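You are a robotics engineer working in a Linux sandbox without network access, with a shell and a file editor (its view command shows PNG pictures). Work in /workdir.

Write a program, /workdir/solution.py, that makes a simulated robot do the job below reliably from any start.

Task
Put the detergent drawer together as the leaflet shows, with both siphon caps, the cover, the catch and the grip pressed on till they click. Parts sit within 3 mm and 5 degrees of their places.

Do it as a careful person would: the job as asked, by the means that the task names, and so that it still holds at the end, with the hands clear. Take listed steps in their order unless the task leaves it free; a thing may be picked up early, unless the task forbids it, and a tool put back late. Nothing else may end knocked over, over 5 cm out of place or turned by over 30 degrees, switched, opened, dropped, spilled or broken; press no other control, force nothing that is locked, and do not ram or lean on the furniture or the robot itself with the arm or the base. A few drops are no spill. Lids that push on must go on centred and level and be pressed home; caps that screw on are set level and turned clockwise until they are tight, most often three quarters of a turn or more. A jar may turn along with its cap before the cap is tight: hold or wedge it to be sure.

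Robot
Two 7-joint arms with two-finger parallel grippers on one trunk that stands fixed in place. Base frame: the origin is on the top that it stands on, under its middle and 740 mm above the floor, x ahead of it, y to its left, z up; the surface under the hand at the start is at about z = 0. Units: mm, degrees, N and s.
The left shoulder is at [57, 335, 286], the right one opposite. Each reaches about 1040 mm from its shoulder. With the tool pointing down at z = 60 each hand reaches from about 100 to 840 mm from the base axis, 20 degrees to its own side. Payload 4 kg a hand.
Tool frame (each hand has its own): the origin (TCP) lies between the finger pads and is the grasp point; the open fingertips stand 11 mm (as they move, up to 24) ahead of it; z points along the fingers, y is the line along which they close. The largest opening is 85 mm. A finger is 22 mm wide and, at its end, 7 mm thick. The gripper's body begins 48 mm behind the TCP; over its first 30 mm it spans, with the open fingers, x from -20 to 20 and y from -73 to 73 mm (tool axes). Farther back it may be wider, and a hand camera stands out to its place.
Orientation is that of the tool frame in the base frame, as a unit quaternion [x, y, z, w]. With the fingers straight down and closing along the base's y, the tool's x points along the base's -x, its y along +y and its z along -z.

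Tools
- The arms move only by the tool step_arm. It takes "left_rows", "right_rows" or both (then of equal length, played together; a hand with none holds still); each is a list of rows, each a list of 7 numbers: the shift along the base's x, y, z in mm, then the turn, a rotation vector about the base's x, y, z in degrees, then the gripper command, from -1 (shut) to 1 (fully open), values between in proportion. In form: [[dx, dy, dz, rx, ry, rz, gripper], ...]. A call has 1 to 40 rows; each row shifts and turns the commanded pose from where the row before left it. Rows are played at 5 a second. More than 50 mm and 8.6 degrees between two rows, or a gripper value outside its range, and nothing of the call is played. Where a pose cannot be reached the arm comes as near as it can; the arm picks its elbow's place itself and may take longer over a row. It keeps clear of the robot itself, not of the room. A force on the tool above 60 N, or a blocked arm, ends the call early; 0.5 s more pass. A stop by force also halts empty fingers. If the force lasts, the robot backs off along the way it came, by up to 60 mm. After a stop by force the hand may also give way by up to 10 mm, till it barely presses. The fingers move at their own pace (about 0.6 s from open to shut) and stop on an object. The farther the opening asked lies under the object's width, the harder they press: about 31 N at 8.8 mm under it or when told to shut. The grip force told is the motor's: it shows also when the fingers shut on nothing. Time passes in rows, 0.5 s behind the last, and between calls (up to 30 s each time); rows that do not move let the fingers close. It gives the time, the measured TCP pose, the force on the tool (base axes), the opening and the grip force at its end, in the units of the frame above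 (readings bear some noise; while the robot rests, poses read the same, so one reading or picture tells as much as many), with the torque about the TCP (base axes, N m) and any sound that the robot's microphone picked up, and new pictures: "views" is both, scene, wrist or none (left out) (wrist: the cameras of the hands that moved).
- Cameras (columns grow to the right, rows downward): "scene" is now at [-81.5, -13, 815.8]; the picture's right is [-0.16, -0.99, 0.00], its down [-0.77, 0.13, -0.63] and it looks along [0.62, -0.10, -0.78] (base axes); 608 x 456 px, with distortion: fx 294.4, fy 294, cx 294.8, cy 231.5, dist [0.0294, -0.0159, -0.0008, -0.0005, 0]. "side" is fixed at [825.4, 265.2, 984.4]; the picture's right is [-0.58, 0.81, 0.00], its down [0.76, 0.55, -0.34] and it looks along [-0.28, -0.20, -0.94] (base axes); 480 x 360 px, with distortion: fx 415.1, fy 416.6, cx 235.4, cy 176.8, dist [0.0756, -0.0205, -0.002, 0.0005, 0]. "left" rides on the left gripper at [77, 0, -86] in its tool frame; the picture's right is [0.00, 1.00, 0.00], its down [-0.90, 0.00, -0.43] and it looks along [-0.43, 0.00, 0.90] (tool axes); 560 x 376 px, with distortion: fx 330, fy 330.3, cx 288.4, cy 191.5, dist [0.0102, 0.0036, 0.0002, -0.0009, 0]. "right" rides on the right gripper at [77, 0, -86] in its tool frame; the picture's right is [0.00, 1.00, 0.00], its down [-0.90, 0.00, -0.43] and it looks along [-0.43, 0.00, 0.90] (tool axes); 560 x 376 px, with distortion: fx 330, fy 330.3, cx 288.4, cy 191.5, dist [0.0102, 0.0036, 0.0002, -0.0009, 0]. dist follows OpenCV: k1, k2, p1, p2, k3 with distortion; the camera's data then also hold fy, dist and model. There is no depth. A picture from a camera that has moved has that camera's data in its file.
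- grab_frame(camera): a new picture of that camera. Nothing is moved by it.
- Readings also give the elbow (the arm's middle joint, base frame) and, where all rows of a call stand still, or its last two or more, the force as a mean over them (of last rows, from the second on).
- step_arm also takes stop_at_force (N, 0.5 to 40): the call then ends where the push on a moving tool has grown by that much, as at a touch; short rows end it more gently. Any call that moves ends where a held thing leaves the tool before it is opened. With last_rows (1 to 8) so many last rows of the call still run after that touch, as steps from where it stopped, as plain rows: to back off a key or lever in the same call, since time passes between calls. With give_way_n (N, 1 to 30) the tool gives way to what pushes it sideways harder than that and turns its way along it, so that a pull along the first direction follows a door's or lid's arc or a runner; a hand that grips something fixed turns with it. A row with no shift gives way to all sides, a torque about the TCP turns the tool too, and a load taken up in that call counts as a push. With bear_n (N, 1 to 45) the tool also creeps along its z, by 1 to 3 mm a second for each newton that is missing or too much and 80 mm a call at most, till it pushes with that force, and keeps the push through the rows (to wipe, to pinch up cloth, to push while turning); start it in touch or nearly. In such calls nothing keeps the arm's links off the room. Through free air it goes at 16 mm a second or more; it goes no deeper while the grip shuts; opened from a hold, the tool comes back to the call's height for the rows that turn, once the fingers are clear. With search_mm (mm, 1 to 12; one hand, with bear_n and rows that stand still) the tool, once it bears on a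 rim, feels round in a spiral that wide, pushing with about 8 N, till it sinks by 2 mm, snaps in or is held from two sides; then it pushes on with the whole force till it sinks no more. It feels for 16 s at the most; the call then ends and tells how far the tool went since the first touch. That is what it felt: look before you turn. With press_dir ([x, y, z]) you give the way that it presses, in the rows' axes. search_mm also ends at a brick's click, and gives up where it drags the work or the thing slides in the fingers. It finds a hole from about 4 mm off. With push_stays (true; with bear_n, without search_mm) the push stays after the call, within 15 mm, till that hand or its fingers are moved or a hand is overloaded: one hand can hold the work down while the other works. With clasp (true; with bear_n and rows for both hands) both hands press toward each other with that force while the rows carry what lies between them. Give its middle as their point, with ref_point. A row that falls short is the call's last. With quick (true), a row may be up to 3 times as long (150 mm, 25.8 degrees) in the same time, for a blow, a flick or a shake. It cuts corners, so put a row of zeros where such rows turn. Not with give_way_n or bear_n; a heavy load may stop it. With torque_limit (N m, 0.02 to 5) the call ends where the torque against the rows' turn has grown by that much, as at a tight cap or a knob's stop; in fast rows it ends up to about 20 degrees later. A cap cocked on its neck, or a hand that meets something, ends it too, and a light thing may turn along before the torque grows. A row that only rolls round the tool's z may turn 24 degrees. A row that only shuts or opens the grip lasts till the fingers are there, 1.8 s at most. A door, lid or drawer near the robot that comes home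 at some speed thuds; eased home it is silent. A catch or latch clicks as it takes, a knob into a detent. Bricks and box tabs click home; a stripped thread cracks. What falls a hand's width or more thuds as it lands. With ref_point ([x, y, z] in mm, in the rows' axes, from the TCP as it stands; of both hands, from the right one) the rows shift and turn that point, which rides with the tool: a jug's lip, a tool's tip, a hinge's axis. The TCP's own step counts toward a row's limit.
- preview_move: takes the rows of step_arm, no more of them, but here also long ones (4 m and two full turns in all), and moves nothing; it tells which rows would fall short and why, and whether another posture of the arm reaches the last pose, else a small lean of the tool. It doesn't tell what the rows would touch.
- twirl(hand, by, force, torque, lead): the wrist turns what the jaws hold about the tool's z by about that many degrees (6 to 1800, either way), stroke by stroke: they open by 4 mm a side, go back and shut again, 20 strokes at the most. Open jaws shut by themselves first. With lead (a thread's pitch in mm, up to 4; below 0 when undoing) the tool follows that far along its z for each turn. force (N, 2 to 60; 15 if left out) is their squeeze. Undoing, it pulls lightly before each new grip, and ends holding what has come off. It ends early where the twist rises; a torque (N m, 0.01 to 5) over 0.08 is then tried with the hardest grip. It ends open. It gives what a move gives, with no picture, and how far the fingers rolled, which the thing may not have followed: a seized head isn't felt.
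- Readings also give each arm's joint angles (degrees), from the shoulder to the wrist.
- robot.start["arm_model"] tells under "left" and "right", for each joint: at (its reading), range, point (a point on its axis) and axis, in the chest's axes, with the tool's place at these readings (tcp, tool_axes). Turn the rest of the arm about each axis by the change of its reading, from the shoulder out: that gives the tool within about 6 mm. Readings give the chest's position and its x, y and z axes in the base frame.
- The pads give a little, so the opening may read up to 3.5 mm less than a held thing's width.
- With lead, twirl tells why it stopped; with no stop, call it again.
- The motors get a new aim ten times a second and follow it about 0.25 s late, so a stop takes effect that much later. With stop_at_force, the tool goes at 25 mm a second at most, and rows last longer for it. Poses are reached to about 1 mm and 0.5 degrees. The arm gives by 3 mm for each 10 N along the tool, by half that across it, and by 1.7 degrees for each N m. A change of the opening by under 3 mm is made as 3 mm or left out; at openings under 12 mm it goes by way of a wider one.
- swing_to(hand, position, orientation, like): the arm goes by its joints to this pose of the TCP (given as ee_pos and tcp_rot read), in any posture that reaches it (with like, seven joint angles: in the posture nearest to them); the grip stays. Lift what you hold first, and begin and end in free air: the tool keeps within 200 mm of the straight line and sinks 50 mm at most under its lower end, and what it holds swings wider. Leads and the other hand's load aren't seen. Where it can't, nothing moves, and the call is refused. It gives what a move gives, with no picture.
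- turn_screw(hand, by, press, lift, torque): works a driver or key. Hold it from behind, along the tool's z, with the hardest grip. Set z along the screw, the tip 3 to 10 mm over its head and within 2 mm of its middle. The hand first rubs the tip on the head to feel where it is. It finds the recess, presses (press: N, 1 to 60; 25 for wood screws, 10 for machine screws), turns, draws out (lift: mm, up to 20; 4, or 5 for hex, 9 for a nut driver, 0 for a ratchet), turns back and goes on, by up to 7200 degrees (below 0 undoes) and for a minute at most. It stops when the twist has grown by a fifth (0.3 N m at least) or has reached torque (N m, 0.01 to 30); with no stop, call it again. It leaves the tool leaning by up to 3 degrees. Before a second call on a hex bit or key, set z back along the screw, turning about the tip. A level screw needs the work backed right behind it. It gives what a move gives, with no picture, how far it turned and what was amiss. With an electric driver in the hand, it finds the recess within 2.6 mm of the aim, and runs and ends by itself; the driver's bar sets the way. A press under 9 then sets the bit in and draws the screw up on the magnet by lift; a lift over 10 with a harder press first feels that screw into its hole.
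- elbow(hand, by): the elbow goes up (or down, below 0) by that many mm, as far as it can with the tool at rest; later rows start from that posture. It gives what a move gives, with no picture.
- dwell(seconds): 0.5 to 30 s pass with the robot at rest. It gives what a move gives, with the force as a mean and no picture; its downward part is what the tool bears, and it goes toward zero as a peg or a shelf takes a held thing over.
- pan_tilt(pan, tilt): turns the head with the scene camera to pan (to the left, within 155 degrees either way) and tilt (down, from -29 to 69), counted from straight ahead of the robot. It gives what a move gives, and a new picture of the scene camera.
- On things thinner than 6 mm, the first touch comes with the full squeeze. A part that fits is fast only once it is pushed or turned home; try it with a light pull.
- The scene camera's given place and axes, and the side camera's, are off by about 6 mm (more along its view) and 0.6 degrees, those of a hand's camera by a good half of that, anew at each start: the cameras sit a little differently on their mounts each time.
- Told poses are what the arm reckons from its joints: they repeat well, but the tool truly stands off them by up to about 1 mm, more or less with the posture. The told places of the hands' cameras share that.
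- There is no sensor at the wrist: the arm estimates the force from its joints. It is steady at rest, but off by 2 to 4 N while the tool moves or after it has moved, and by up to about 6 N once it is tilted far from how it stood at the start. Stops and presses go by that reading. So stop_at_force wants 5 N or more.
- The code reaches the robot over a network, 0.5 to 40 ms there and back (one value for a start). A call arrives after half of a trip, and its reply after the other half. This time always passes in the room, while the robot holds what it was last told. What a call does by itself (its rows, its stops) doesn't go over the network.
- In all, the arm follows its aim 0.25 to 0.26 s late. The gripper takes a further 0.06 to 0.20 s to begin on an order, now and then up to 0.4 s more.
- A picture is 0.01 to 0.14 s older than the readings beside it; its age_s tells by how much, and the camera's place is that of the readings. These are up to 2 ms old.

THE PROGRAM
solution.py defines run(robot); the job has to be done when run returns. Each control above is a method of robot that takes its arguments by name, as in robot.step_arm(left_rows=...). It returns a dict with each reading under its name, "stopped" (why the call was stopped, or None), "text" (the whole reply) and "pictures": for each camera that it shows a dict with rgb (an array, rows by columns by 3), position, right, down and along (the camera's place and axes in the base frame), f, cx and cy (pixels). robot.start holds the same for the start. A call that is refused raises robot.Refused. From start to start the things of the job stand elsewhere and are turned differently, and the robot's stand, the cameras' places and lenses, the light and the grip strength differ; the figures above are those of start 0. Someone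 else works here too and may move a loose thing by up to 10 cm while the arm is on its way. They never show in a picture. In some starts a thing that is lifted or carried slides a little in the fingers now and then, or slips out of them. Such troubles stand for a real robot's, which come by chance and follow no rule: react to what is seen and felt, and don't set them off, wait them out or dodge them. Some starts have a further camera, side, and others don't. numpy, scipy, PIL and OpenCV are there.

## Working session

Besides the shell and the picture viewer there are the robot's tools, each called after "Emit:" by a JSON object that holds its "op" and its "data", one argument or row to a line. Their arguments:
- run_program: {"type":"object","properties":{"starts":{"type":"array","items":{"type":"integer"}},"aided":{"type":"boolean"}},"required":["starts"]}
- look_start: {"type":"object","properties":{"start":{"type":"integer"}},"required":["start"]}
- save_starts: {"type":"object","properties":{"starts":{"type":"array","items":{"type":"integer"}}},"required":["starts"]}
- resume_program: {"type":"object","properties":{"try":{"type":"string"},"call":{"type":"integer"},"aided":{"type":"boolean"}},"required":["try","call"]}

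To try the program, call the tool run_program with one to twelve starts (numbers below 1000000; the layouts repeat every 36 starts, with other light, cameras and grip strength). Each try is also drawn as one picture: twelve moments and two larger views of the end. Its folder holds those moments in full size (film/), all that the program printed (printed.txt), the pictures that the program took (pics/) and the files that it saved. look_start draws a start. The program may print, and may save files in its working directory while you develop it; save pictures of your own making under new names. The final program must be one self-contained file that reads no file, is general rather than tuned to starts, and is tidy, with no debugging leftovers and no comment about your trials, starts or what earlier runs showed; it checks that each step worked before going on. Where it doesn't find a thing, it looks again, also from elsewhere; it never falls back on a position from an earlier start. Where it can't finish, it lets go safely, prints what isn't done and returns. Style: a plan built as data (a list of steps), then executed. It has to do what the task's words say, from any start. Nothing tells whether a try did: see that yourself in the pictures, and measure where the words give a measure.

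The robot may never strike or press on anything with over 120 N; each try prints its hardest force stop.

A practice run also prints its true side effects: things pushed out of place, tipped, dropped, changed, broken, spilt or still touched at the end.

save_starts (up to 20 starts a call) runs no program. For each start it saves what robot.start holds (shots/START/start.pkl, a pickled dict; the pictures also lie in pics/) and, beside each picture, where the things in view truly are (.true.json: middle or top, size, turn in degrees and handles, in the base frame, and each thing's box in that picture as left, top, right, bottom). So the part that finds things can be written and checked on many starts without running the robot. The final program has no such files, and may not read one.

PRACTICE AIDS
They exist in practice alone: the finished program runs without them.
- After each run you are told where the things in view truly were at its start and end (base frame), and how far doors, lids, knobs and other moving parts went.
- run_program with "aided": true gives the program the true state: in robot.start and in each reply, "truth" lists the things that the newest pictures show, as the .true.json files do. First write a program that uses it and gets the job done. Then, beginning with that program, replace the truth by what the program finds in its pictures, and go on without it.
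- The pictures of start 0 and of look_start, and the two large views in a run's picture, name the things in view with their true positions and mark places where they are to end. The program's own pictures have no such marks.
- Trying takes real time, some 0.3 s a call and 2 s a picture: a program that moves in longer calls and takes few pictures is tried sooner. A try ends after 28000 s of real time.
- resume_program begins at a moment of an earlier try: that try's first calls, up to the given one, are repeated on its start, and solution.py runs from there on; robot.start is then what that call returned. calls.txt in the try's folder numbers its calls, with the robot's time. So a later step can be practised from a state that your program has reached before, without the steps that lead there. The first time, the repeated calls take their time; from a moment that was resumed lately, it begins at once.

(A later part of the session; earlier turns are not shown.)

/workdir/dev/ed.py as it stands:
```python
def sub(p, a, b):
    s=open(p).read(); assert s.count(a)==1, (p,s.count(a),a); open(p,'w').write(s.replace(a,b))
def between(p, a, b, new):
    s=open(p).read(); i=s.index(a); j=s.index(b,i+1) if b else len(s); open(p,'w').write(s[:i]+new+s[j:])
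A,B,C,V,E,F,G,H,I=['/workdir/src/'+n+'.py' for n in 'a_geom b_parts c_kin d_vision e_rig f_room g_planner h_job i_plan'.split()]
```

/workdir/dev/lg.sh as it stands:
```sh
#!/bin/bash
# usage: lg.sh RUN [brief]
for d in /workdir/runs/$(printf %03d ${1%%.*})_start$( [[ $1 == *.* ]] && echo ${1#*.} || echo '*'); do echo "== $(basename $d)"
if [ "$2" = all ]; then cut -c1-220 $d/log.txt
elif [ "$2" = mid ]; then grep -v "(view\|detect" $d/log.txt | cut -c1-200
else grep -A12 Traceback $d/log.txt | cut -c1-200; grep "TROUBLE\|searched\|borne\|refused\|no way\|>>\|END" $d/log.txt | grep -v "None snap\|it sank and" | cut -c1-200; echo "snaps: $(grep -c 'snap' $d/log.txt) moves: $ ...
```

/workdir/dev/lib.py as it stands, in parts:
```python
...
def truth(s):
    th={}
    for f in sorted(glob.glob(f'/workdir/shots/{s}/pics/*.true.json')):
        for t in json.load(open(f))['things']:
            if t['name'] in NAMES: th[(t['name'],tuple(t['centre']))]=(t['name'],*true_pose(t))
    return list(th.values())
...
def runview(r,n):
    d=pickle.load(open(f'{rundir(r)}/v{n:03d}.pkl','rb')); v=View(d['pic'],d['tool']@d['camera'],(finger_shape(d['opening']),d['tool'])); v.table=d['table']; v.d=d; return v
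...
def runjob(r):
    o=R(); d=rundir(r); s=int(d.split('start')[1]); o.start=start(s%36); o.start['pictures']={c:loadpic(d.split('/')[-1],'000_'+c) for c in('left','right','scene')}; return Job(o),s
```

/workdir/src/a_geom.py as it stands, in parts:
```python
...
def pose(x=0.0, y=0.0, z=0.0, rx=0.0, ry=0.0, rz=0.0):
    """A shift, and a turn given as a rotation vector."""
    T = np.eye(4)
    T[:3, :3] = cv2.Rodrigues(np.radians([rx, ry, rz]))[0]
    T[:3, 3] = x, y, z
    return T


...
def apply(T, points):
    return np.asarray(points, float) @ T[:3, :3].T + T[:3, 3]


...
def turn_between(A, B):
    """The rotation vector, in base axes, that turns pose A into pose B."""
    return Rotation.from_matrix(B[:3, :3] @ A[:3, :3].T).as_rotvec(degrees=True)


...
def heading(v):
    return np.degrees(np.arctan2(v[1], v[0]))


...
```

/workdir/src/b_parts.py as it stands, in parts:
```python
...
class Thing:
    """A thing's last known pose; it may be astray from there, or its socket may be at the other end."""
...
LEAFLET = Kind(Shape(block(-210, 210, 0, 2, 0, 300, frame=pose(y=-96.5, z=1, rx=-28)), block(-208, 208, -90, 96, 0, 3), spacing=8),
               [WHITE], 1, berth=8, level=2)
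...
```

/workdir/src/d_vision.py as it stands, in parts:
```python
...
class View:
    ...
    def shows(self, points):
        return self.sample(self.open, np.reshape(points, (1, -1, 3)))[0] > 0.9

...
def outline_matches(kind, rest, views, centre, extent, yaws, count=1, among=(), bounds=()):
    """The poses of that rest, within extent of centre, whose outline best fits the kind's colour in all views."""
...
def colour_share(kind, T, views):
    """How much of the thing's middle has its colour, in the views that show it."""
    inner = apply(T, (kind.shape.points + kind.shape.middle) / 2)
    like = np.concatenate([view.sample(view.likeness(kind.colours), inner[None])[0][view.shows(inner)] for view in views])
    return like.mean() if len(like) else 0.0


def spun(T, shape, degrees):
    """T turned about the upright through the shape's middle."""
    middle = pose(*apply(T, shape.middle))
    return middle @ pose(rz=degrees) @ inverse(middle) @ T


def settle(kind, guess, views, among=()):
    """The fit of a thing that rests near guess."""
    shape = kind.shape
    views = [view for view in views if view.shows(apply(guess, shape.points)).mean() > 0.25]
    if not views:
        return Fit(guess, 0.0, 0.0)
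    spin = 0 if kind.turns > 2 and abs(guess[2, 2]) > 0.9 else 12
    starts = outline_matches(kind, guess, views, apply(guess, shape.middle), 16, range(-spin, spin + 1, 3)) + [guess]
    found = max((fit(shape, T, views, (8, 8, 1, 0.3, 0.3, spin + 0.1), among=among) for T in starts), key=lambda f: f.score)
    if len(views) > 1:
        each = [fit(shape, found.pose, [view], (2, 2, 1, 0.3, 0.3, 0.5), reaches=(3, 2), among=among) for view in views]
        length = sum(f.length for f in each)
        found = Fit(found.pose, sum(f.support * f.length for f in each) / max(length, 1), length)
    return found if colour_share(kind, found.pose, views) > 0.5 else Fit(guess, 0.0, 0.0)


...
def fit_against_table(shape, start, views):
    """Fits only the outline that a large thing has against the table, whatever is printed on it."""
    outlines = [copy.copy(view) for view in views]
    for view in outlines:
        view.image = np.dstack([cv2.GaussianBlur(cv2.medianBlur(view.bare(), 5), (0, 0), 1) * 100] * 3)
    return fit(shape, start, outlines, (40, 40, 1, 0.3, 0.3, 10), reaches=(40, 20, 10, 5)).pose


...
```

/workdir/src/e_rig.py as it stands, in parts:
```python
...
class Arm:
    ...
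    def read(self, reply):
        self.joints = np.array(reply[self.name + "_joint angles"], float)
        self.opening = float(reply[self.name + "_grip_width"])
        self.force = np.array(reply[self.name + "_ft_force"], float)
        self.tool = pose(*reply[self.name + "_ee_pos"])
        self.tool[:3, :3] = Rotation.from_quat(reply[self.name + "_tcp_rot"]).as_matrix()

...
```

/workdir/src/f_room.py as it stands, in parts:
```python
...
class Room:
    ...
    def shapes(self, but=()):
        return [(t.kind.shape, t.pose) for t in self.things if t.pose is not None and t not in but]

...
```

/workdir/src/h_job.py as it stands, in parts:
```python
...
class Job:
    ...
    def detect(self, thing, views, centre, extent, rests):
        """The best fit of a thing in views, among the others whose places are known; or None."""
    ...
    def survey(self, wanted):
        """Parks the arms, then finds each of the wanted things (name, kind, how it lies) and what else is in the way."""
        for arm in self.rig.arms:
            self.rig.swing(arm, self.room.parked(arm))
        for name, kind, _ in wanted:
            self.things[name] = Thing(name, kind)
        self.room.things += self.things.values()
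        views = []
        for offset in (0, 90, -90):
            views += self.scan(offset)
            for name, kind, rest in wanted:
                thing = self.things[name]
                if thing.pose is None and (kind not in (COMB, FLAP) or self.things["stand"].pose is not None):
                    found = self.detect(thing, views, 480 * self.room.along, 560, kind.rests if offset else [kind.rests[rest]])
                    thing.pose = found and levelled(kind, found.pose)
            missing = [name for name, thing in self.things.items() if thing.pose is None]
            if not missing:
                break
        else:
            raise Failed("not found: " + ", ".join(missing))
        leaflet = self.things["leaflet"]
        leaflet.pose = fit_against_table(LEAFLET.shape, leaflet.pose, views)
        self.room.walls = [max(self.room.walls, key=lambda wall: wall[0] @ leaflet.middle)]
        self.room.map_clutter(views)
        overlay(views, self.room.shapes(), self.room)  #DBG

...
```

View /workdir/pics/a.png

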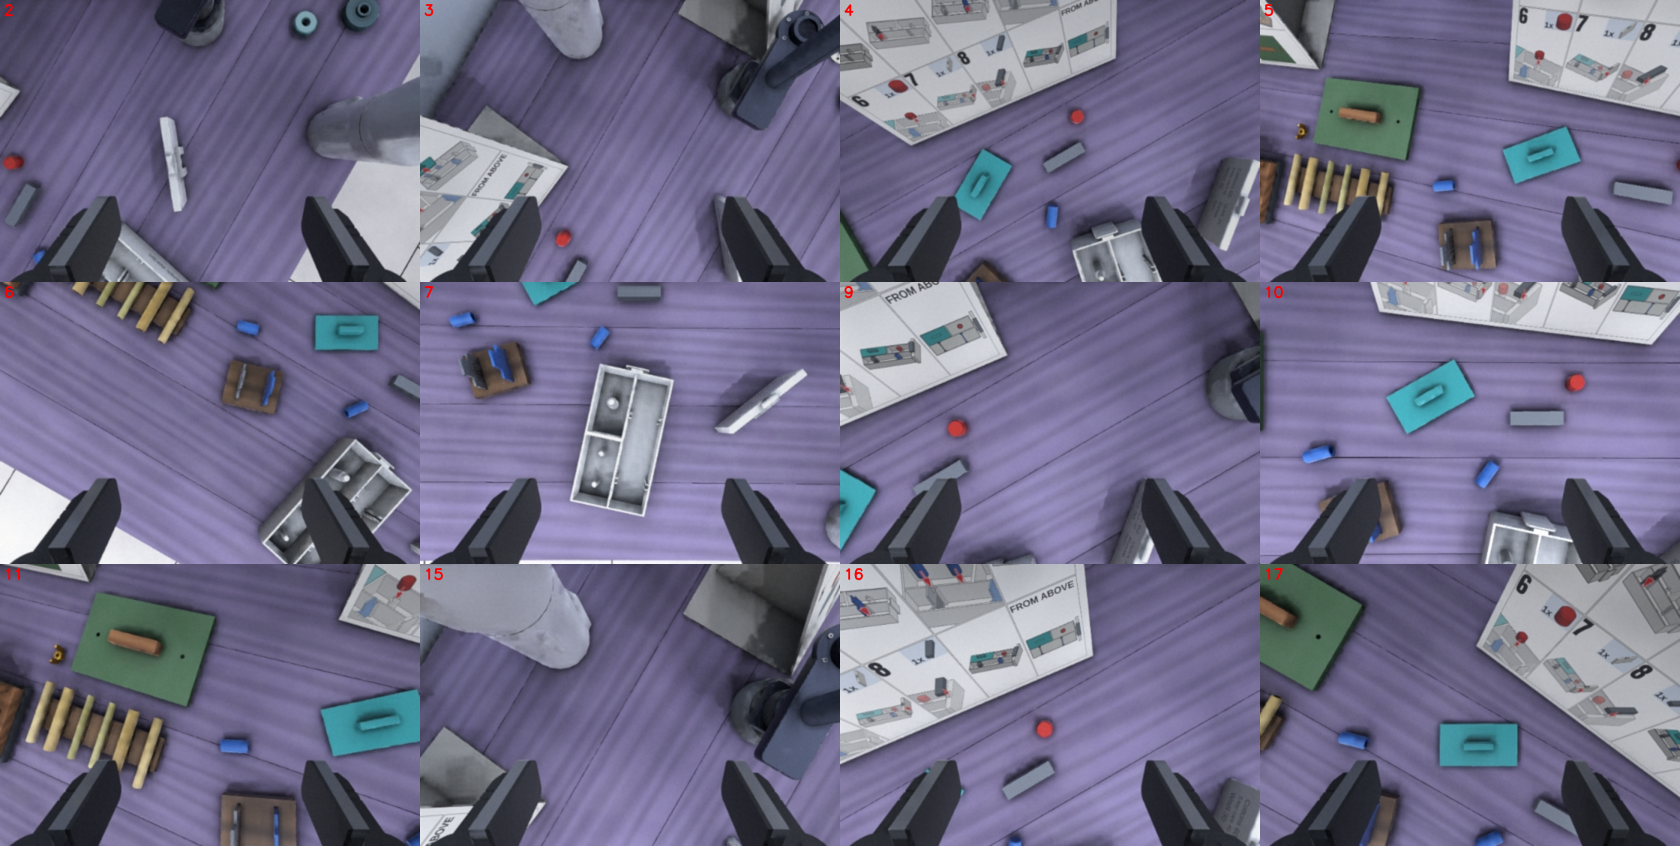

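```bash
cd /workdir && cat > dev/t17.py <<'EOF'
exec(open('/workdir/dev/lib.py').read())
for r in sys.argv[1:]:
    job,s=runjob(r); room=job.room; views=[runview(r,n) for n in range(2,8)]
    T0=[T for n,k,T in truth(s%36) if k is LEAFLET][0]; print(r,T0[:3,3],heading(T0[:3,0]))
    among=room.shapes()
    for T in outline_matches(LEAFLET,LEAFLET.rests[0],views,480*room.along,560,range(0,180,10),4,among,room.edges):
        for turn in (0,180):
            g=spun(T,LEAFLET.shape,turn); f=settle(LEAFLET,g,views,among); print('  ',g[:3,3].round(),round(heading(g[:3,0])),f.pose[:3,3].round(),round(heading(f.pose[:3,0])),round(f.support,2),[round(v.shows(apply(g,LEAFLET.shape.points)).mean(),2) for v in views])
    f=settle(LEAFLET,T0,views,among); print('true',f.support,colour_share(LEAFLET,T0,views))
EOF
python dev/t17.py 18.14 18.13 18.17
```

```text
18.14 [ 483.  -340.     0.5] 173.0
   [476.  96.   0.] 70 [476.  96.   0.] 70 0.0 [np.float64(0.27), np.float64(0.12), np.float64(0.44), np.float64(0.14), np.float64(0.47), np.float64(0.79)]
   [476.  96.   0.] -110 [474.  88.   0.] -110 0.13 [np.float64(0.41), np.float64(0.24), np.float64(0.4), np.float64(0.07), np.float64(0.3), np.float64(0.8)]
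   [ 460. -324.    0.] 0 [ 479. -330.   -0.] -3 0.27 [np.float64(0.06), np.float64(0.44), np.float64(0.57), np.float64(0.36), np.float64(0.06), np.float64(0.0)]
   [ 460. -324.    0.] 180 [ 472. -325.    0.] 169 0.44 [np.float64(0.11), np.float64(0.35), np.float64(0.63), np.float64(0.41), np.float64(0.11), np.float64(0.0)]
   [536. 244.   0.] 80 [536. 244.   0.] 80 0.0 [np.float64(0.06), np.float64(0.0), np.float64(0.22), np.float64(0.09), np.float64(0.45), np.float64(0.68)]
   [536. 244.   0.] -100 [536. 244.   0.] -100 0.0 [np.float64(0.12), np.float64(0.0), np.float64(0.25), np.float64(0.04), np.float64(0.33), np.float64(0.65)]
   [ 340. -432.    0.] 80 [ 344. -438.   -0.] 83 0.35 [np.float64(0.06), np.float64(0.3), np.float64(0.37), np.float64(0.15), np.float64(0.0), np.float64(0.0)]
   [ 340. -432.    0.] -100 [ 351. -439.   -0.] -97 0.52 [np.float64(0.1), np.float64(0.41), np.float64(0.36), np.float64(0.08), np.float64(0.0), np.float64(0.0)]
true 0.9313886885935982 0.9641089
18.13 [ 539.  -318.     0.5] -176.0
   [ 516. -304.    0.] 10 [ 535. -305.   -0.] 8 0.31 [np.float64(0.04), np.float64(0.36), np.float64(0.62), np.float64(0.39), np.float64(0.08), np.float64(0.0)]
   [ 516. -304.    0.] -170 [ 532. -296.    0.] 178 0.44 [np.float64(0.06), np.float64(0.27), np.float64(0.65), np.float64(0.44), np.float64(0.15), np.float64(0.0)]
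   [504. 116.   0.] 170 [497. 123.  -0.] 158 0.2 [np.float64(0.3), np.float64(0.1), np.float64(0.17), np.float64(0.14), np.float64(0.51), np.float64(0.93)]
   [504. 116.   0.] -10 [506. 117.  -0.] -10 0.21 [np.float64(0.28), np.float64(0.2), np.float64(0.38), np.float64(0.28), np.float64(0.55), np.float64(0.94)]
   [356. 176.   0.] 160 [354. 174.  -0.] 160 0.24 [np.float64(0.56), np.float64(0.11), np.float64(0.14), np.float64(0.04), np.float64(0.27), np.float64(0.73)]
   [356. 176.   0.] -20 [354. 179.   0.] -20 0.22 [np.float64(0.46), np.float64(0.21), np.float64(0.28), np.float64(0.11), np.float64(0.36), np.float64(0.76)]
   [ 704. -384.    0.] 110 [ 703. -386.    0.] 110 0.3 [np.float64(0.0), np.float64(0.0), np.float64(0.47), np.float64(0.47), np.float64(0.12), np.float64(0.0)]
   [ 704. -384.    0.] -70 [ 703. -385.    0.] -71 0.33 [np.float64(0.0), np.float64(0.0), np.float64(0.52), np.float64(0.44), np.float64(0.15), np.float64(0.0)]
true 0.9979565752879421 0.96351963
18.17 [560.   85.    0.5] -144.0
   [527.  72.   0.] 40 [542.  79.  -1.] 36 0.45 [np.float64(0.0), np.float64(0.21), np.float64(0.64), np.float64(0.18), np.float64(0.0), np.float64(0.07)]
   [528.  71.   0.] -140 [544.  74.  -0.] -144 0.47 [np.float64(0.0), np.float64(0.3), np.float64(0.65), np.float64(0.35), np.float64(0.0), np.float64(0.14)]
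   [251. 375.   0.] 140 [250. 361.   0.] 128 0.16 [np.float64(0.53), np.float64(0.15), np.float64(0.74), np.float64(0.28), np.float64(0.46), np.float64(0.85)]
   [252. 376.   0.] -40 [253. 360.   0.] -47 0.19 [np.float64(0.49), np.float64(0.28), np.float64(0.75), np.float64(0.23), np.float64(0.35), np.float64(0.82)]
   [123. 471.   0.] 130 [127. 472.  -0.] 129 0.35 [np.float64(0.6), np.float64(0.08), np.float64(0.45), np.float64(0.16), np.float64(0.38), np.float64(0.77)]
   [124. 472.   0.] -50 [127. 472.  -0.] -51 0.37 [np.float64(0.53), np.float64(0.18), np.float64(0.49), np.float64(0.08), np.float64(0.2), np.float64(0.81)]
   [499. -89.   0.] 120 [502. -90.  -0.] 122 0.28 [np.float64(0.0), np.float64(0.26), np.float64(0.51), np.float64(0.15), np.float64(0.0), np.float64(0.0)]
   [500. -88.   0.] -60 [503. -90.  -0.] -58 0.36 [np.float64(0.0), np.float64(0.4), np.float64(0.54), np.float64(0.08), np.float64(0.0), np.float64(0.0)]
true 0.9747151469334874 0.9552987
```

```bash
cd /workdir && cat > dev/e1.py <<'EOF'
exec(open('/workdir/dev/ed.py').read())
sub(V,'''    starts = outline_matches(kind, guess, views, apply(guess, shape.middle), 16, range(-spin, spin + 1, 3)) + [guess]
''','''    if kind is LEAFLET:
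        starts = [fit_against_table(shape, guess, views)]
    else:
        starts = outline_matches(kind, guess, views, apply(guess, shape.middle), 16, range(-spin, spin + 1, 3)) + [guess]
''')
sub(V,'(8, 8, 1, 0.3, 0.3, spin + 0.1)','(8, 8, 1 if shape.radius > 50 else 0.2, 0.3, 0.3, spin + 0.1)')
sub(H,'''        leaflet = self.things["leaflet"]
        leaflet.pose = fit_against_table(LEAFLET.shape, leaflet.pose, views)
        self.room.walls = [max(self.room.walls, key=lambda wall: wall[0] @ leaflet.middle)]
''','''        self.room.walls = [max(self.room.walls, key=lambda wall: wall[0] @ self.things["leaflet"].middle)]
''')
EOF
python dev/e1.py; cat > dev/t17.py <<'EOF'
exec(open('/workdir/dev/lib.py').read())
note=lambda *a:None
for r in sys.argv[1:]:
    job,s=runjob(r); room=job.room; views=[runview(r,n) for n in range(2,8)]
    T0=[T for n,k,T in truth(s%36) if k is LEAFLET][0]; t=time.time()
    th=job.things['leaflet']=Thing('leaflet',LEAFLET); f=job.detect(th,views,480*room.along,560,LEAFLET.rests)
    print(r,f and (round(f.support,2),(f.pose-T0)[:3,3].round(1),turn_between(T0,f.pose).round(1)),round(time.time()-t,1),[round(o) for _,o in room.edges],[round(a.chain.shoulder@room.across) for a in room.arms])
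EOF
python dev/t17.py 17.{0..5} 18.{6..17}
```

```text
17.0 (np.float64(0.96), array([-0.9, -2. , -0.5]), array([-0.1, -0.1,  0.1])) 2.0 [391, 484] [330, -330]
17.1 (np.float64(0.76), array([ 2.3,  1.1, -0.4]), array([-0.7,  0.3, -0.2])) 1.8 [433, 445] [191, -276]
17.2 (np.float64(0.97), array([-2.3, -0.2, -0.3]), array([ 0. , -0. , -0.4])) 2.0 [400, 484] [330, -330]
17.3 (np.float64(0.81), array([ 2. ,  1.4, -1. ]), array([ -0.1,   0. , 179.9])) 2.8 [349, 541] [191, -276]
17.4 (np.float64(1.0), array([-1.4, -0.5,  0.4]), array([ 0.4,  0. , -0.3])) 1.3 [410, 479] [330, -330]
17.5 (np.float64(0.92), array([-0.2, -0.8, -0.6]), array([ 0. , -0.5, -0.3])) 1.6 [374, 502] [330, -330]
18.6 (np.float64(0.86), array([ 0. , -1. , -0.3]), array([ 0.1, -0.2,  0.1])) 1.8 [451, 438] [331, -329]
18.7 (np.float64(0.88), array([-0.6, -0.9, -0.3]), array([ 0.2, -0.6, -0.3])) 2.5 [391, 493] [330, -330]
18.8 (np.float64(0.96), array([-0.6, -1.3, -0.8]), array([ 0.1, -0.1, -0.1])) 2.4 [443, 436] [330, -330]
18.9 (np.float64(0.78), array([ 1.6,  1.1, -0.8]), array([ 0.2,  0.1, -0.4])) 2.4 [444, 452] [196, -279]
18.10 (np.float64(0.97), array([-0.6, -0.6, -1.1]), array([ 0.2, -0.1, -0. ])) 2.0 [449, 443] [331, -329]
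18.11 (np.float64(0.87), array([-2. , -2.1, -1.6]), array([ 0.1, -0.5,  0.1])) 2.4 [450, 442] [330, -330]
18.12 (np.float64(1.0), array([-0.5, -1.6, -0.6]), array([ 0.9, -0.6, -0.2])) 2.6 [405, 480] [329, -331]
18.13 (np.float64(0.93), array([ 0.2, -0.5, -0.4]), array([-0.1, -0.5, -0.3])) 2.2 [400, 485] [329, -331]
18.14 (np.float64(0.93), array([ 0.6, -1.7, -0.9]), array([-0.1, -0.5,  0.6])) 2.2 [396, 494] [331, -329]
18.15 (np.float64(0.96), array([-2. , -1.4, -0. ]), array([ 0. , -0.1,  0. ])) 1.8 [407, 479] [331, -329]
18.16 (np.float64(0.87), array([ 1.3,  0.4, -1.9]), array([ 0.2, -0.1,  0. ])) 2.4 [349, 523] [191, -276]
18.17 (np.float64(0.93), array([-0.9,  0.3, -1.8]), array([ 0.1, -0. ,  0.5])) 2.5 [397, 481] [191, -276]
```

```bash
cd /workdir && dev/lg.sh 18.16 all | sed -n '/TROUBLE the second/,$p' | grep -v "TRUE\|in hand\| off " | cut -c1-170 | awk 'NR<75'; echo ....; dev/lg.sh 18.16 all | sed -n '/MOVE front/,$p' | grep -v "TRUE" | cut -c1-170
```

```text
[214 426s] TROUBLE the second siphon cap is not where it was
[216 427s] detect second siphon cap []
[216 427s]   (view 42 )
[220 431s] detect second siphon cap []
[220 431s]   (view 43 )
[245 470s] detect second siphon cap [(0.87, 50, array([302., 229.,  19.]))]
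[245 470s]   (view 44 45 46 47 48 49 )
[245 470s] MOVE second siphon cap right 7 8 18 True [212.16 362.98   2.91]
[251 485s] sight second siphon cap 0.65 159 [-0.66 -1.44 -0.51] [-0.11 -0.06 -0.  ]
[251 485s]   (view 50 )
[251 485s] hole -0.01
[255 490s] gripped 17.9 18 [-0.6  -0.25 -0.9 ] [-1.5 -1.6  1.1]
[265 498s] measure body 0.66 2558 [-0.2  -0.43  0.19] [-0.35  0.3   0.11]
[265 498s]   (view 53 )
[268 503s] measure body 0.63 2389 [ 0.13  0.12 -0.06] [-0.04  0.16 -0.01]
[268 503s]   (view 54 )
[270 513s] pushed [0.11 0.98 1.13] [-1.  -1.4  0.6] 1
[276 518s] measure body 0.8 2639 [-0.25  0.57 -0.14] [-0.06 -0.08 -0.06]
[276 518s]   (view 55 )
[279 526s] touched [0.23 0.36 3.05] [-1.4 -1.1  3.3] 1
[280 528s] pressed 18 [0.53 2.06 2.65] [-2.4 -6.  18.1] 1
[281 530s]   >> step_arm None snap
[281 530s] pressed 27 [0.73 3.36 1.45] [-3.8 -9.3 27.2] 2
[282 532s] MOVE softener cover right 8 7 10 True [224.4  338.26  44.86]
[288 543s] sight softener cover 0.97 684 [-1.15 -0.86  0.42] [-0.02  0.07  0.1 ]
[288 543s]   (view 56 )
[292 548s] gripped 9.9 10 [ 0.58 -0.32 -0.48] [-2.  -1.7  0.4]
[303 561s] measure body 0.85 1106 [0.06 2.41 0.98] [0.27 0.08 0.15]
[303 561s]   (view 59 )
[306 566s] measure body 0.58 1206 [-0.06 -0.05  0.04] [ 0.06 -0.14 -0.05]
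[306 566s]   (view 60 )
[306 566s] TROUBLE the body is not where it was
[309 572s] detect body []
[309 572s]   (view 61 )
[312 576s] detect body []
[312 576s]   (view 62 )
[340 632s] detect body []
[340 632s]   (view 63 64 65 66 67 68 )
[368 684s] detect body []
[368 684s]   (view 69 70 71 72 73 74 )
[368 684s] TROUBLE the body is nowhere to be seen
[370 689s] detect body []
[370 689s]   (view 75 )
[373 691s] detect body []
[373 691s]   (view 76 )
[401 746s] detect body []
[401 746s]   (view 77 78 79 80 81 82 )
[429 798s] detect body []
[429 798s]   (view 83 84 85 86 87 88 )
[429 798s] TROUBLE the body is nowhere to be seen
[431 803s] detect body []
[431 803s]   (view 89 )
[434 805s] detect body []
[434 805s]   (view 90 )
[462 860s] detect body []
[462 860s]   (view 91 92 93 94 95 96 )
[490 911s] detect body []
[490 911s]   (view 97 98 99 100 101 102 )
[490 911s] TROUBLE the body is nowhere to be seen
[492 916s] detect body []
[492 916s]   (view 103 )
[495 918s] detect body []
[495 918s]   (view 104 )
[523 973s] detect body []
[523 973s]   (view 105 106 107 108 109 110 )
[551 1023s] detect body [(0.7, 1207, array([225., 413.,  25.]))]
[551 1023s]   (view 111 112 113 114 115 116 )
[551 1023s] MOVE softener cover right 39 7 9.9 True [224.7  341.37  44.31]
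[555 1030s] measure body 0.64 1071 [-0.46 -0.69  1.59] [0.05 0.1  0.13]
[555 1030s]   (view 117 )
[558 1034s] measure body 0.62 1153 [-0.2  -0.15 -0.34] [0.05 0.02 0.04]
[558 1034s]   (view 118 )
[560 1040s] pushed [-0.11  0.35  0.03] [-1.9 -2.3  2.6] 2
[566 1047s] measure body 0.58 1161 [-0.23  0.8   0.18] [ 0.02  0.06 -0.05]
....
[618 1143s] MOVE front panel left 8 8 14 True [165.95 529.17   0.04]
[625 1165s] sight front panel 0.98 868 [-0.56 -0.38  0.18] [ 0.01  0.02 -0.01]
[625 1165s]   (view 129 )
[629 1170s] gripped 13.6 14 [-0.03 -0.3  -0.64] [ 1.1 -0.9  2. ]
[640 1186s] in hand 0.93 822 13.6 [-0.13 -0.11  0.63] [-0.06 -0.12  0.12]
[640 1186s] measure body 0.77 1707 [1.04 0.17 0.15] [ 0.03  0.22 -0.41]
[640 1186s]   (view 132 )
[640 1186s] off 2.3
[643 1190s] in hand 0.89 824 13.6 [-0.12 -0.09  0.28] [-0.08 -0.05  0.06]
[643 1190s] measure body 0.86 1813 [-0.12 -0.08  0.11] [-0.11  0.05 -0.02]
[643 1190s]   (view 133 )
[643 1190s] off 0.51
[645 1195s] pushed [ 0.62  0.18 47.33] [ 1.  -1.6  4.6] 4
[646 1208s]   >> step_arm stopped in row 8 (left hand): it sank and bears again, or is held from two sides; the commanded pose is now the measured one None
[646 1208s] searched [-2.98  4.48 -2.17] [ 1.  -1.4  2.8] 4
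[650 1212s] measure body 0.75 1764 [-0.79  0.98  0.2 ] [0.04 0.04 0.11]
[650 1212s]   (view 134 )
[650 1212s] check 0.27 1131 [ 1.19  0.02 -0.05] [ 0.16  0.09 -0.42]
[650 1212s]   (view 134 )
[654 1218s] measure body 0.91 1649 [-1.24  3.12 -0.95] [ 0.34 -0.05  0.04]
[654 1218s]   (view 135 )
[654 1218s] check 0.79 801 [ 0.82  0.21 -0.01] [-0.11 -0.1  -0.05]
[654 1218s]   (view 135 )
[654 1218s] MOVE grip left 8 8 20 True [165.88 533.52  70.47]
[659 1229s] sight grip 0.93 377 [0.08 0.15 0.48] [-0.02 -0.21 -0.37]
[659 1229s]   (view 136 )
[659 1229s] hole 0.01
[663 1234s] gripped 0.0 20 [ 0.69  0.47 -0.01] [ 0.2 -0.6  2.6]
[665 1237s] TROUBLE the grip was not gripped
[667 1238s] detect grip [(0.94, 336, array([319.,  50.,   6.])), (0.82, 212, array([329.,  48.,   6.])), (0.66, 133, array([306.,  52.,   6.]))]
[667 1238s]   (view 137 )
[667 1238s] MOVE grip left 7 8 20 True [165.88 533.52  70.47]
[670 1243s] sight grip 0.97 390 [ 0.34 -1.15  0.93] [-0.03 -0.22 -0.08]
[670 1243s]   (view 138 )
[670 1243s] hole 0.0
[674 1248s] gripped 20.0 20 [-0.2   0.17 -0.13] [ 0.  -2.   2.2]
[687 1262s] in hand 0.94 374 20.0 [-0.2  -0.06 -0.27] [ 0.01  0.84 -0.09]
[687 1262s] measure front panel 0.95 216 [-0.25  0.67 -0.62] [-0.15 -0.04 -0.35]
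[687 1262s]   (view 141 )
[687 1262s] off 1.32
[690 1267s] in hand 0.86 368 20.0 [-0.26 -0.04  0.16] [ 0.01  0.25 -0.08]
[690 1267s] measure front panel 0.98 249 [ 0.14 -0.16 -0.66] [-0.01 -0.01  0.07]
[690 1267s]   (view 142 )
[690 1267s] off 0.49
[692 1273s]   >> step_arm stopped in row 12 (left hand): the force on the tool changed by as much as was asked; the commanded pose now lies on the row's line, as far alon
[692 1273s] pushed [-0.3  -0.26  0.64] [ 0.5 -2.3  2.7] 5
[697 1290s] END cpu 217.47 pics 143
```

```bash
cd /workdir && wc -l src/*.py && cat src/a_geom.py src/b_parts.py
```

```text
  169 src/a_geom.py
  128 src/b_parts.py
   93 src/c_kin.py
  287 src/d_vision.py
  106 src/e_rig.py
  157 src/f_room.py
  188 src/g_planner.py
  458 src/h_job.py
   34 src/i_plan.py
 1620 total
"""Assembles a washing machine's detergent drawer with two arms.

The parts are found by fitting solid models to the cameras' pictures.  Each step of PLAN is carried out by
choosing a hand and a grasp that reach both the part and its seat (setting the part down in between where
none does), measuring part and seat once more just before they meet, and checking the outcome.
Lengths are in mm, angles in degrees, poses are 4 x 4 matrices in the base frame.
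"""
import contextlib
import copy
import functools
import itertools
from dataclasses import dataclass, field

import cv2
import numpy as np
from scipy import ndimage
from scipy.spatial.transform import Rotation


class Failed(Exception):
    """An attempt did not work; the step may be tried again."""


# ---------------------------------------------------------------- poses and solids

def pose(x=0.0, y=0.0, z=0.0, rx=0.0, ry=0.0, rz=0.0):
    """A shift, and a turn given as a rotation vector."""
    T = np.eye(4)
    T[:3, :3] = cv2.Rodrigues(np.radians([rx, ry, rz]))[0]
    T[:3, 3] = x, y, z
    return T


def inverse(T):
    out = np.eye(4)
    out[:3, :3] = T[:3, :3].T
    out[:3, 3] = -T[:3, :3].T @ T[:3, 3]
    return out


def apply(T, points):
    return np.asarray(points, float) @ T[:3, :3].T + T[:3, 3]


def shifted(T, by):
    out = T.copy()
    out[:3, 3] += by
    return out


def raised(T, by):
    return shifted(T, (0, 0, by))


def turn_between(A, B):
    """The rotation vector, in base axes, that turns pose A into pose B."""
    return Rotation.from_matrix(B[:3, :3] @ A[:3, :3].T).as_rotvec(degrees=True)


def norm(v, axis=-1):
    return np.linalg.norm(v, axis=axis)


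def unit(v):
    v = np.asarray(v, float)
    return v / np.maximum(norm(v)[..., None], 1e-9)


def angle(a, b):
    return np.degrees(np.arccos(np.clip(np.dot(unit(a), unit(b)), -1, 1)))


def heading(v):
    return np.degrees(np.arctan2(v[1], v[0]))


def wrap(degrees):
    return (np.asarray(degrees) + 180) % 360 - 180


class Solid:
    """A convex solid about (x, y), lofted through sections (z, half length, half width, corner radius)."""

    def __init__(self, x, y, sections, frame=None):
        smooth = 7 if sections[0][3] > 3 else 3 if sections[0][3] else 1
        rings = []
        for z, hx, hy, r in sections:
            ring = []
            for k, (sx, sy) in enumerate(((1, 1), (-1, 1), (-1, -1), (1, -1))):
                for a in np.radians(90 * k + 90 * (np.arange(smooth) + 0.5) / smooth):
                    ring.append((x + sx * (hx - r) + 1.003 * r * np.cos(a), y + sy * (hy - r) + 1.003 * r * np.sin(a), z))
            rings.append(ring)
        rings = apply(np.eye(4) if frame is None else frame, rings)
        up = np.array([0, 0, 1.0]) if frame is None else frame[:3, 2]
        following = np.roll(rings, -1, 1)
        sides = unit(np.cross(following[:-1] - rings[:-1], rings[1:] - rings[:-1]))
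        caps = np.broadcast_to(up, sides[:1].shape)
        bands = np.concatenate([-caps, sides, caps])
        self.corners = rings.reshape(-1, 3)
        self.normals = np.vstack([sides.reshape(-1, 3), -up, up])
        self.offsets = np.r_[(sides * rings[:-1]).sum(-1).ravel(), -up @ rings[0, 0], up @ rings[-1, 0]]
        self.edges = np.vstack([np.stack([rings, following, bands[:-1], bands[1:]], 2).reshape(-1, 4, 3),
                                np.stack([rings[:-1], rings[1:], np.roll(sides, 1, 1), sides], 2).reshape(-1, 4, 3)])

    def distance(self, points):
        """A lower bound of the distance to the solid, below zero inside."""
        return (points @ self.normals.T - self.offsets).max(-1)

    def hides(self, eye, points, margin=0.0):
        start = self.normals @ eye - self.offsets - margin
        slope = (points - eye) @ self.normals.T
        slope[np.abs(slope) < 1e-9] = 1e-9
        t = -start / slope
        enter = np.where(slope < 0, t, 0).max(1)
        leave = np.where(slope > 0, t, 1).min(1)
        return np.maximum(enter, 0) < np.minimum(leave, 1)


def block(x0, x1, y0, y1, z0, z1, radius=0.0, top=(0, 0), bottom=(0, 0), frame=None):
    """A box with rounded upright edges; top and bottom are chamfers: (inset along x, inset along y)."""
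    hx, hy = abs(x1 - x0) / 2, abs(y1 - y0) / 2

    def end(z, chamfer, inward):
        sections = [(z, hx - chamfer[0], hy - chamfer[1], max(radius - max(chamfer), min(radius, 0.3)))]
        return sections + [(z + inward * max(chamfer), hx, hy, radius)] * bool(max(chamfer))
    return Solid((x0 + x1) / 2, (y0 + y1) / 2, end(z0, bottom, 1) + end(z1, top, -1)[::-1], frame)


def rod(x, y, radius, z0, z1, chamfer=0.0):
    return block(x - radius, x + radius, y - radius, y + radius, z0, z1, radius, top=(chamfer, chamfer))


def edge_points(edges, spacing):
    """Points along edges (start, end, normals of the two faces), with their directions and those normals."""
    counts = np.ceil(norm(edges[:, 1] - edges[:, 0]) / spacing - 0.37).clip(1).astype(int)
    share = np.concatenate([(np.arange(n) + 0.5) / n for n in counts])[:, None]
    edges = np.repeat(edges, counts, 0)
    steps = (edges[:, 1] - edges[:, 0]) / np.repeat(counts, counts)[:, None]
    return edges[:, 0] + share * (edges[:, 1] - edges[:, 0]), steps, edges[:, 2:]


class Shape:
    """Convex solids joined into one thing, with points along its outward edges and along marks on its faces."""

    def __init__(self, *solids, spacing=2.0, marks=None):
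        self.solids = solids
        self.corners = np.vstack([s.corners for s in solids])
        self.low, self.high = self.corners.min(0), self.corners.max(0)
        self.middle = (self.low + self.high) / 2
        self.radius = norm(self.corners - self.middle).max()
        points, steps, faces = edge_points(np.vstack([s.edges for s in solids]), spacing)
        bare = np.min([self.distance(points + 0.2 * faces[:, k] - 0.06 * faces[:, 1 - k]) for k in (0, 1)], 0) > 0
        outline = [(points[bare], steps[bare], faces[bare])] + ([] if marks is None else [edge_points(marks, spacing / 2)])
        self.points, self.steps, self.faces = (np.concatenate(a) for a in zip(*outline))
        self.marked = np.arange(len(self.points)) >= bare.sum()
        self.sharp = (self.faces[:, 0] * self.faces[:, 1]).sum(1) < 0.6

    def distance(self, points):
        return np.min([s.distance(points) for s in self.solids], 0)

    def hides(self, eye, points, margin=0.0):
        return np.any([s.hides(eye, points, margin) for s in self.solids], 0)

    def seen_from(self, eye):
        """Which edge points show from eye."""
        facing = np.einsum("nkj,nj->nk", self.faces, unit(eye - self.points))
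        shown = (facing > 0).sum(1)
        index = np.flatnonzero(np.where(self.marked, facing[:, 0] > 0.25, (shown == 1) | (shown == 2) & self.sharp))
        return index[~self.hides(eye, self.points[index] + 0.15 * unit(self.faces[index].sum(1)))]


# ---------------------------------------------------------------- the parts and the gripper

# Colours as (log red / green, log blue / green), less those of the table top.
WHITE, GREY, BLUE = (-0.10, -0.23), (-0.13, -0.16), (-0.50, 0.28)
RED, TEAL, BROWN = (0.85, -0.28), (-0.85, -0.21), (0.11, -0.39)


@dataclass
class Pinch:
    """A place on a part where the fingers can close along an axis, reaching depth beyond it; so many copies stand round z."""
    point: tuple
    axis: str
    width: float
    depth: float
    cost: float = 0.0
    copies: int = 1


@dataclass(eq=False)
class Kind:
    """A kind of thing.  Its frame is at the middle of its underside, z up as it sits in the drawer.

    It looks the same after each of so many turns about z, may also lie in the tipped poses, may have a socket
    of these half widths in its underside, is given a berth by the arms, and is searched for by its outline at
    the height level (else at about its middle).
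    """
    shape: Shape
    colours: list
    turns: int
    pinches: tuple = ()
    tipped: tuple = ()
    socket: tuple = None
    berth: float = 0.0
    level: float = None
    rests: list = field(init=False)

    def __post_init__(self):
        self.rests = [raised(T, -apply(T, self.shape.corners)[:, 2].min()) for T in (np.eye(4), *self.tipped)]


@dataclass(eq=False)
class Thing:
    """A thing's last known pose; it may be astray from there, or its socket may be at the other end."""
    name: str
    kind: Kind
    pose: np.ndarray = None
    astray: bool = False
    socket_seen: bool = False

    @property
    def middle(self):
        return apply(self.pose, self.kind.shape.middle)


def body_shape():
    walls = [block(-120, 120, 61.5, 64.8, 0, 50), block(-120, 120, -64.8, -61.5, 0, 50),
             block(-120, -117, -61.5, 61.5, 0, 50), block(117, 120, -61.5, 61.5, 0, 50),
             block(-117, 117, -1.5, 1.5, 0, 50), block(-3, 3, 1.5, 61.5, 0, 50), block(-117, 117, -61.5, 61.5, 0, 4)]
    rail = [block(120, 124.7, -10, 10, 0, 50), block(124.7, 128.3, -20, 20, 0, 50, top=(0.8, 2.5))]
    posts = [rod(-88, 31.5, 5, 0, 36, 1), rod(-32, 31.5, 5, 0, 36, 1), rod(60, 31.5, 9, 0, 40), rod(60, 31.5, 5, 40, 52, 1)]
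    ribs = [block(x + 2.5 * side, x + 6.3 * side, y, y + 6, 0, 46) for x in (-70, 45) for side in (-1, 1) for y in (-61.5, -7.5)]
    return Shape(*walls, *rail, *posts, *ribs, spacing=4)


def plate(colour):
    shape = Shape(block(-2, 2, -29.4, 29.4, 0, 44), block(-2, 2, -14, 14, 44, 66))
    return Kind(shape, [colour], 2, (Pinch((0, 0, 58), "y", 28, 7), Pinch((0, 0, 58), "x", 4, 7, 15)), (pose(ry=90),))


BODY = Kind(body_shape(), [WHITE], 1)
STAND = Kind(Shape(block(-50, 50, -40, 40, 0, 18)), [BROWN, BLUE, GREY], 2)
COMB, FLAP = plate(GREY), plate(BLUE)
CAP = Kind(Shape(rod(0, 0, 9, 0, 39, 1)), [BLUE], 24,
           (Pinch((0, 0, 26), "x", 18, 2, copies=12), Pinch((0, 0, 19.5), "z", 39, 7, 25)), (pose(ry=90),), (6, 6))
COVER = Kind(Shape(block(-59, 59, -32, 32, 4.5, 7.5), block(-56, 56, -29, 29, 0, 4.5), block(-22, 22, -5, 5, 7.5, 26, 2)), [TEAL], 2,
             (Pinch((0, 0, 18), "y", 10, 7), Pinch((0, 0, 18), "x", 44, 7, 12)))
CATCH = Kind(Shape(rod(0, 0, 11.85, 0, 20, 1.5)), [RED], 24,
             (Pinch((0, 0, 11), "x", 23.7, 7, copies=12), Pinch((0, 0, 10), "z", 20, 9, 25)), (pose(ry=90),), (6, 6))
PANEL = Kind(Shape(block(-7, 7, -78, 78, 0, 70, 2), block(-4, 4, -15, 15, 70, 80), block(-15, -7, 12, 26, 0, 50),
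                   block(-15, -7, -26, -12, 0, 50), block(-15, -7, -26, 26, 50, 55), spacing=3), [WHITE], 1,
             (Pinch((0, 0, 66), "x", 14, 9), Pinch((0, 0, 75), "y", 30, 3.5, 20), Pinch((-11, 0, 42), "y", 52, 4, 10)),
             (pose(ry=90), pose(ry=-90)))
GRIP = Kind(Shape(block(-10, 10, -40, 40, 0, 16)), [GREY], 2,
            (Pinch((0, 0, 9), "x", 20, 6), Pinch((0, 0, 9), "y", 80, 6, 30)), (pose(ry=90),), (4.5, 15.5))
LEAFLET = Kind(Shape(block(-210, 210, 0, 2, 0, 300, frame=pose(y=-96.5, z=1, rx=-28)), block(-208, 208, -90, 96, 0, 3), spacing=8),
               [WHITE], 1, berth=8, level=2)
TRUNK = Kind(Shape(rod(0, 0, 52, 0, 70), block(-95, 95, -28, 28, 70, 170), block(-40, 20, -28, 28, 170, 720),
                   block(-150, 0, -80, 80, 720, 900), spacing=99), [WHITE], 1, berth=6)
COLUMN = Kind(Shape(rod(0, 0, 50, 0, 340), spacing=99), [WHITE], 1, berth=12)

NOMINAL_CAMERA = pose(77, 0, -85.35, -19.97, -19.97, 88.34)


def fingertip(opening):
    """How far the fingertips stand ahead of the tool's origin: the fingers swing on links."""
    return np.sqrt(57.15 ** 2 - (opening / 2 - 5.3) ** 2) - 32.7


def finger_shape(opening):
    """The fingers as the hand's camera sees them, with the clear edges of the pads as marks."""
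    inner, tip = opening / 2, fingertip(opening) + 1
    outer = inner + 6.6
    lines = np.array([[(11, outer, -36), (11, outer, -5)], [(11, inner + 1.5, -37.6), (11, outer, -37.6)],
                      [(11, inner + 1.5, -3.7), (11, outer - 1, -3.7)], [(-11, inner, -36), (-11, inner, -5)],
                      [(-7, inner, 0), (7, inner, 0)]]) + (0, 0, tip)
    lines = np.vstack([lines, lines * (1, -1, 1)])
    marks = np.concatenate([lines, np.broadcast_to(unit(NOMINAL_CAMERA[:3, 3]), lines.shape)], 1)
    solids = []
    for side in (-1, 1):
        solids += [block(-11, 11, side * inner, side * outer, tip - 38, tip),
                   block(-9, 9, side * outer, side * (inner + 15), tip - 40, tip - 8),
                   block(-14, 14, side * (inner + 2), side * (inner + 32), tip - 70, tip - 43),
                   block(-17, 17, side * max(inner - 8, 6), side * 70, -75, tip - 62)]
    return Shape(*solids, marks=marks)


def gripper_balls(opening, closed):
    """Balls (x, y, z, radius) that fill the hand, its fingers opened to opening and as long as when closed."""
    half, tip = opening / 2, fingertip(closed)
    side = [(x, half + 3.3, tip - z, 3.3) for x in (-8, -2.7, 2.7, 8) for z in (3, 9, 15, 22, 30)]
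    side += [(x, half + 8, tip - z, 7) for x in (-4, 4) for z in (15, 25, 35)]
    side += [(x, half + 16, tip - 50, 15) for x in (-5, 5)] + [(0, half / 2 + 32, -45, 20), (0, 52, -62, 22), (0, 20, -68, 24)]
    side += [(60, 28, -163, 28), (11, half, tip, 0), (-11, half, tip, 0), (11, half + 6.6, tip, 0), (-11, half + 6.6, tip, 0)]
    middle = [(0, 0, -85, 40), (0, 0, -120, 48), (0, 0, -165, 50), (80, 0, -106, 25), (93, 0, -106, 25), (50, 0, -125, 22),
              (-42, 0, -109, 27)]
    return np.vstack([side, np.array(side) * (1, -1, 1, 1), middle])
```

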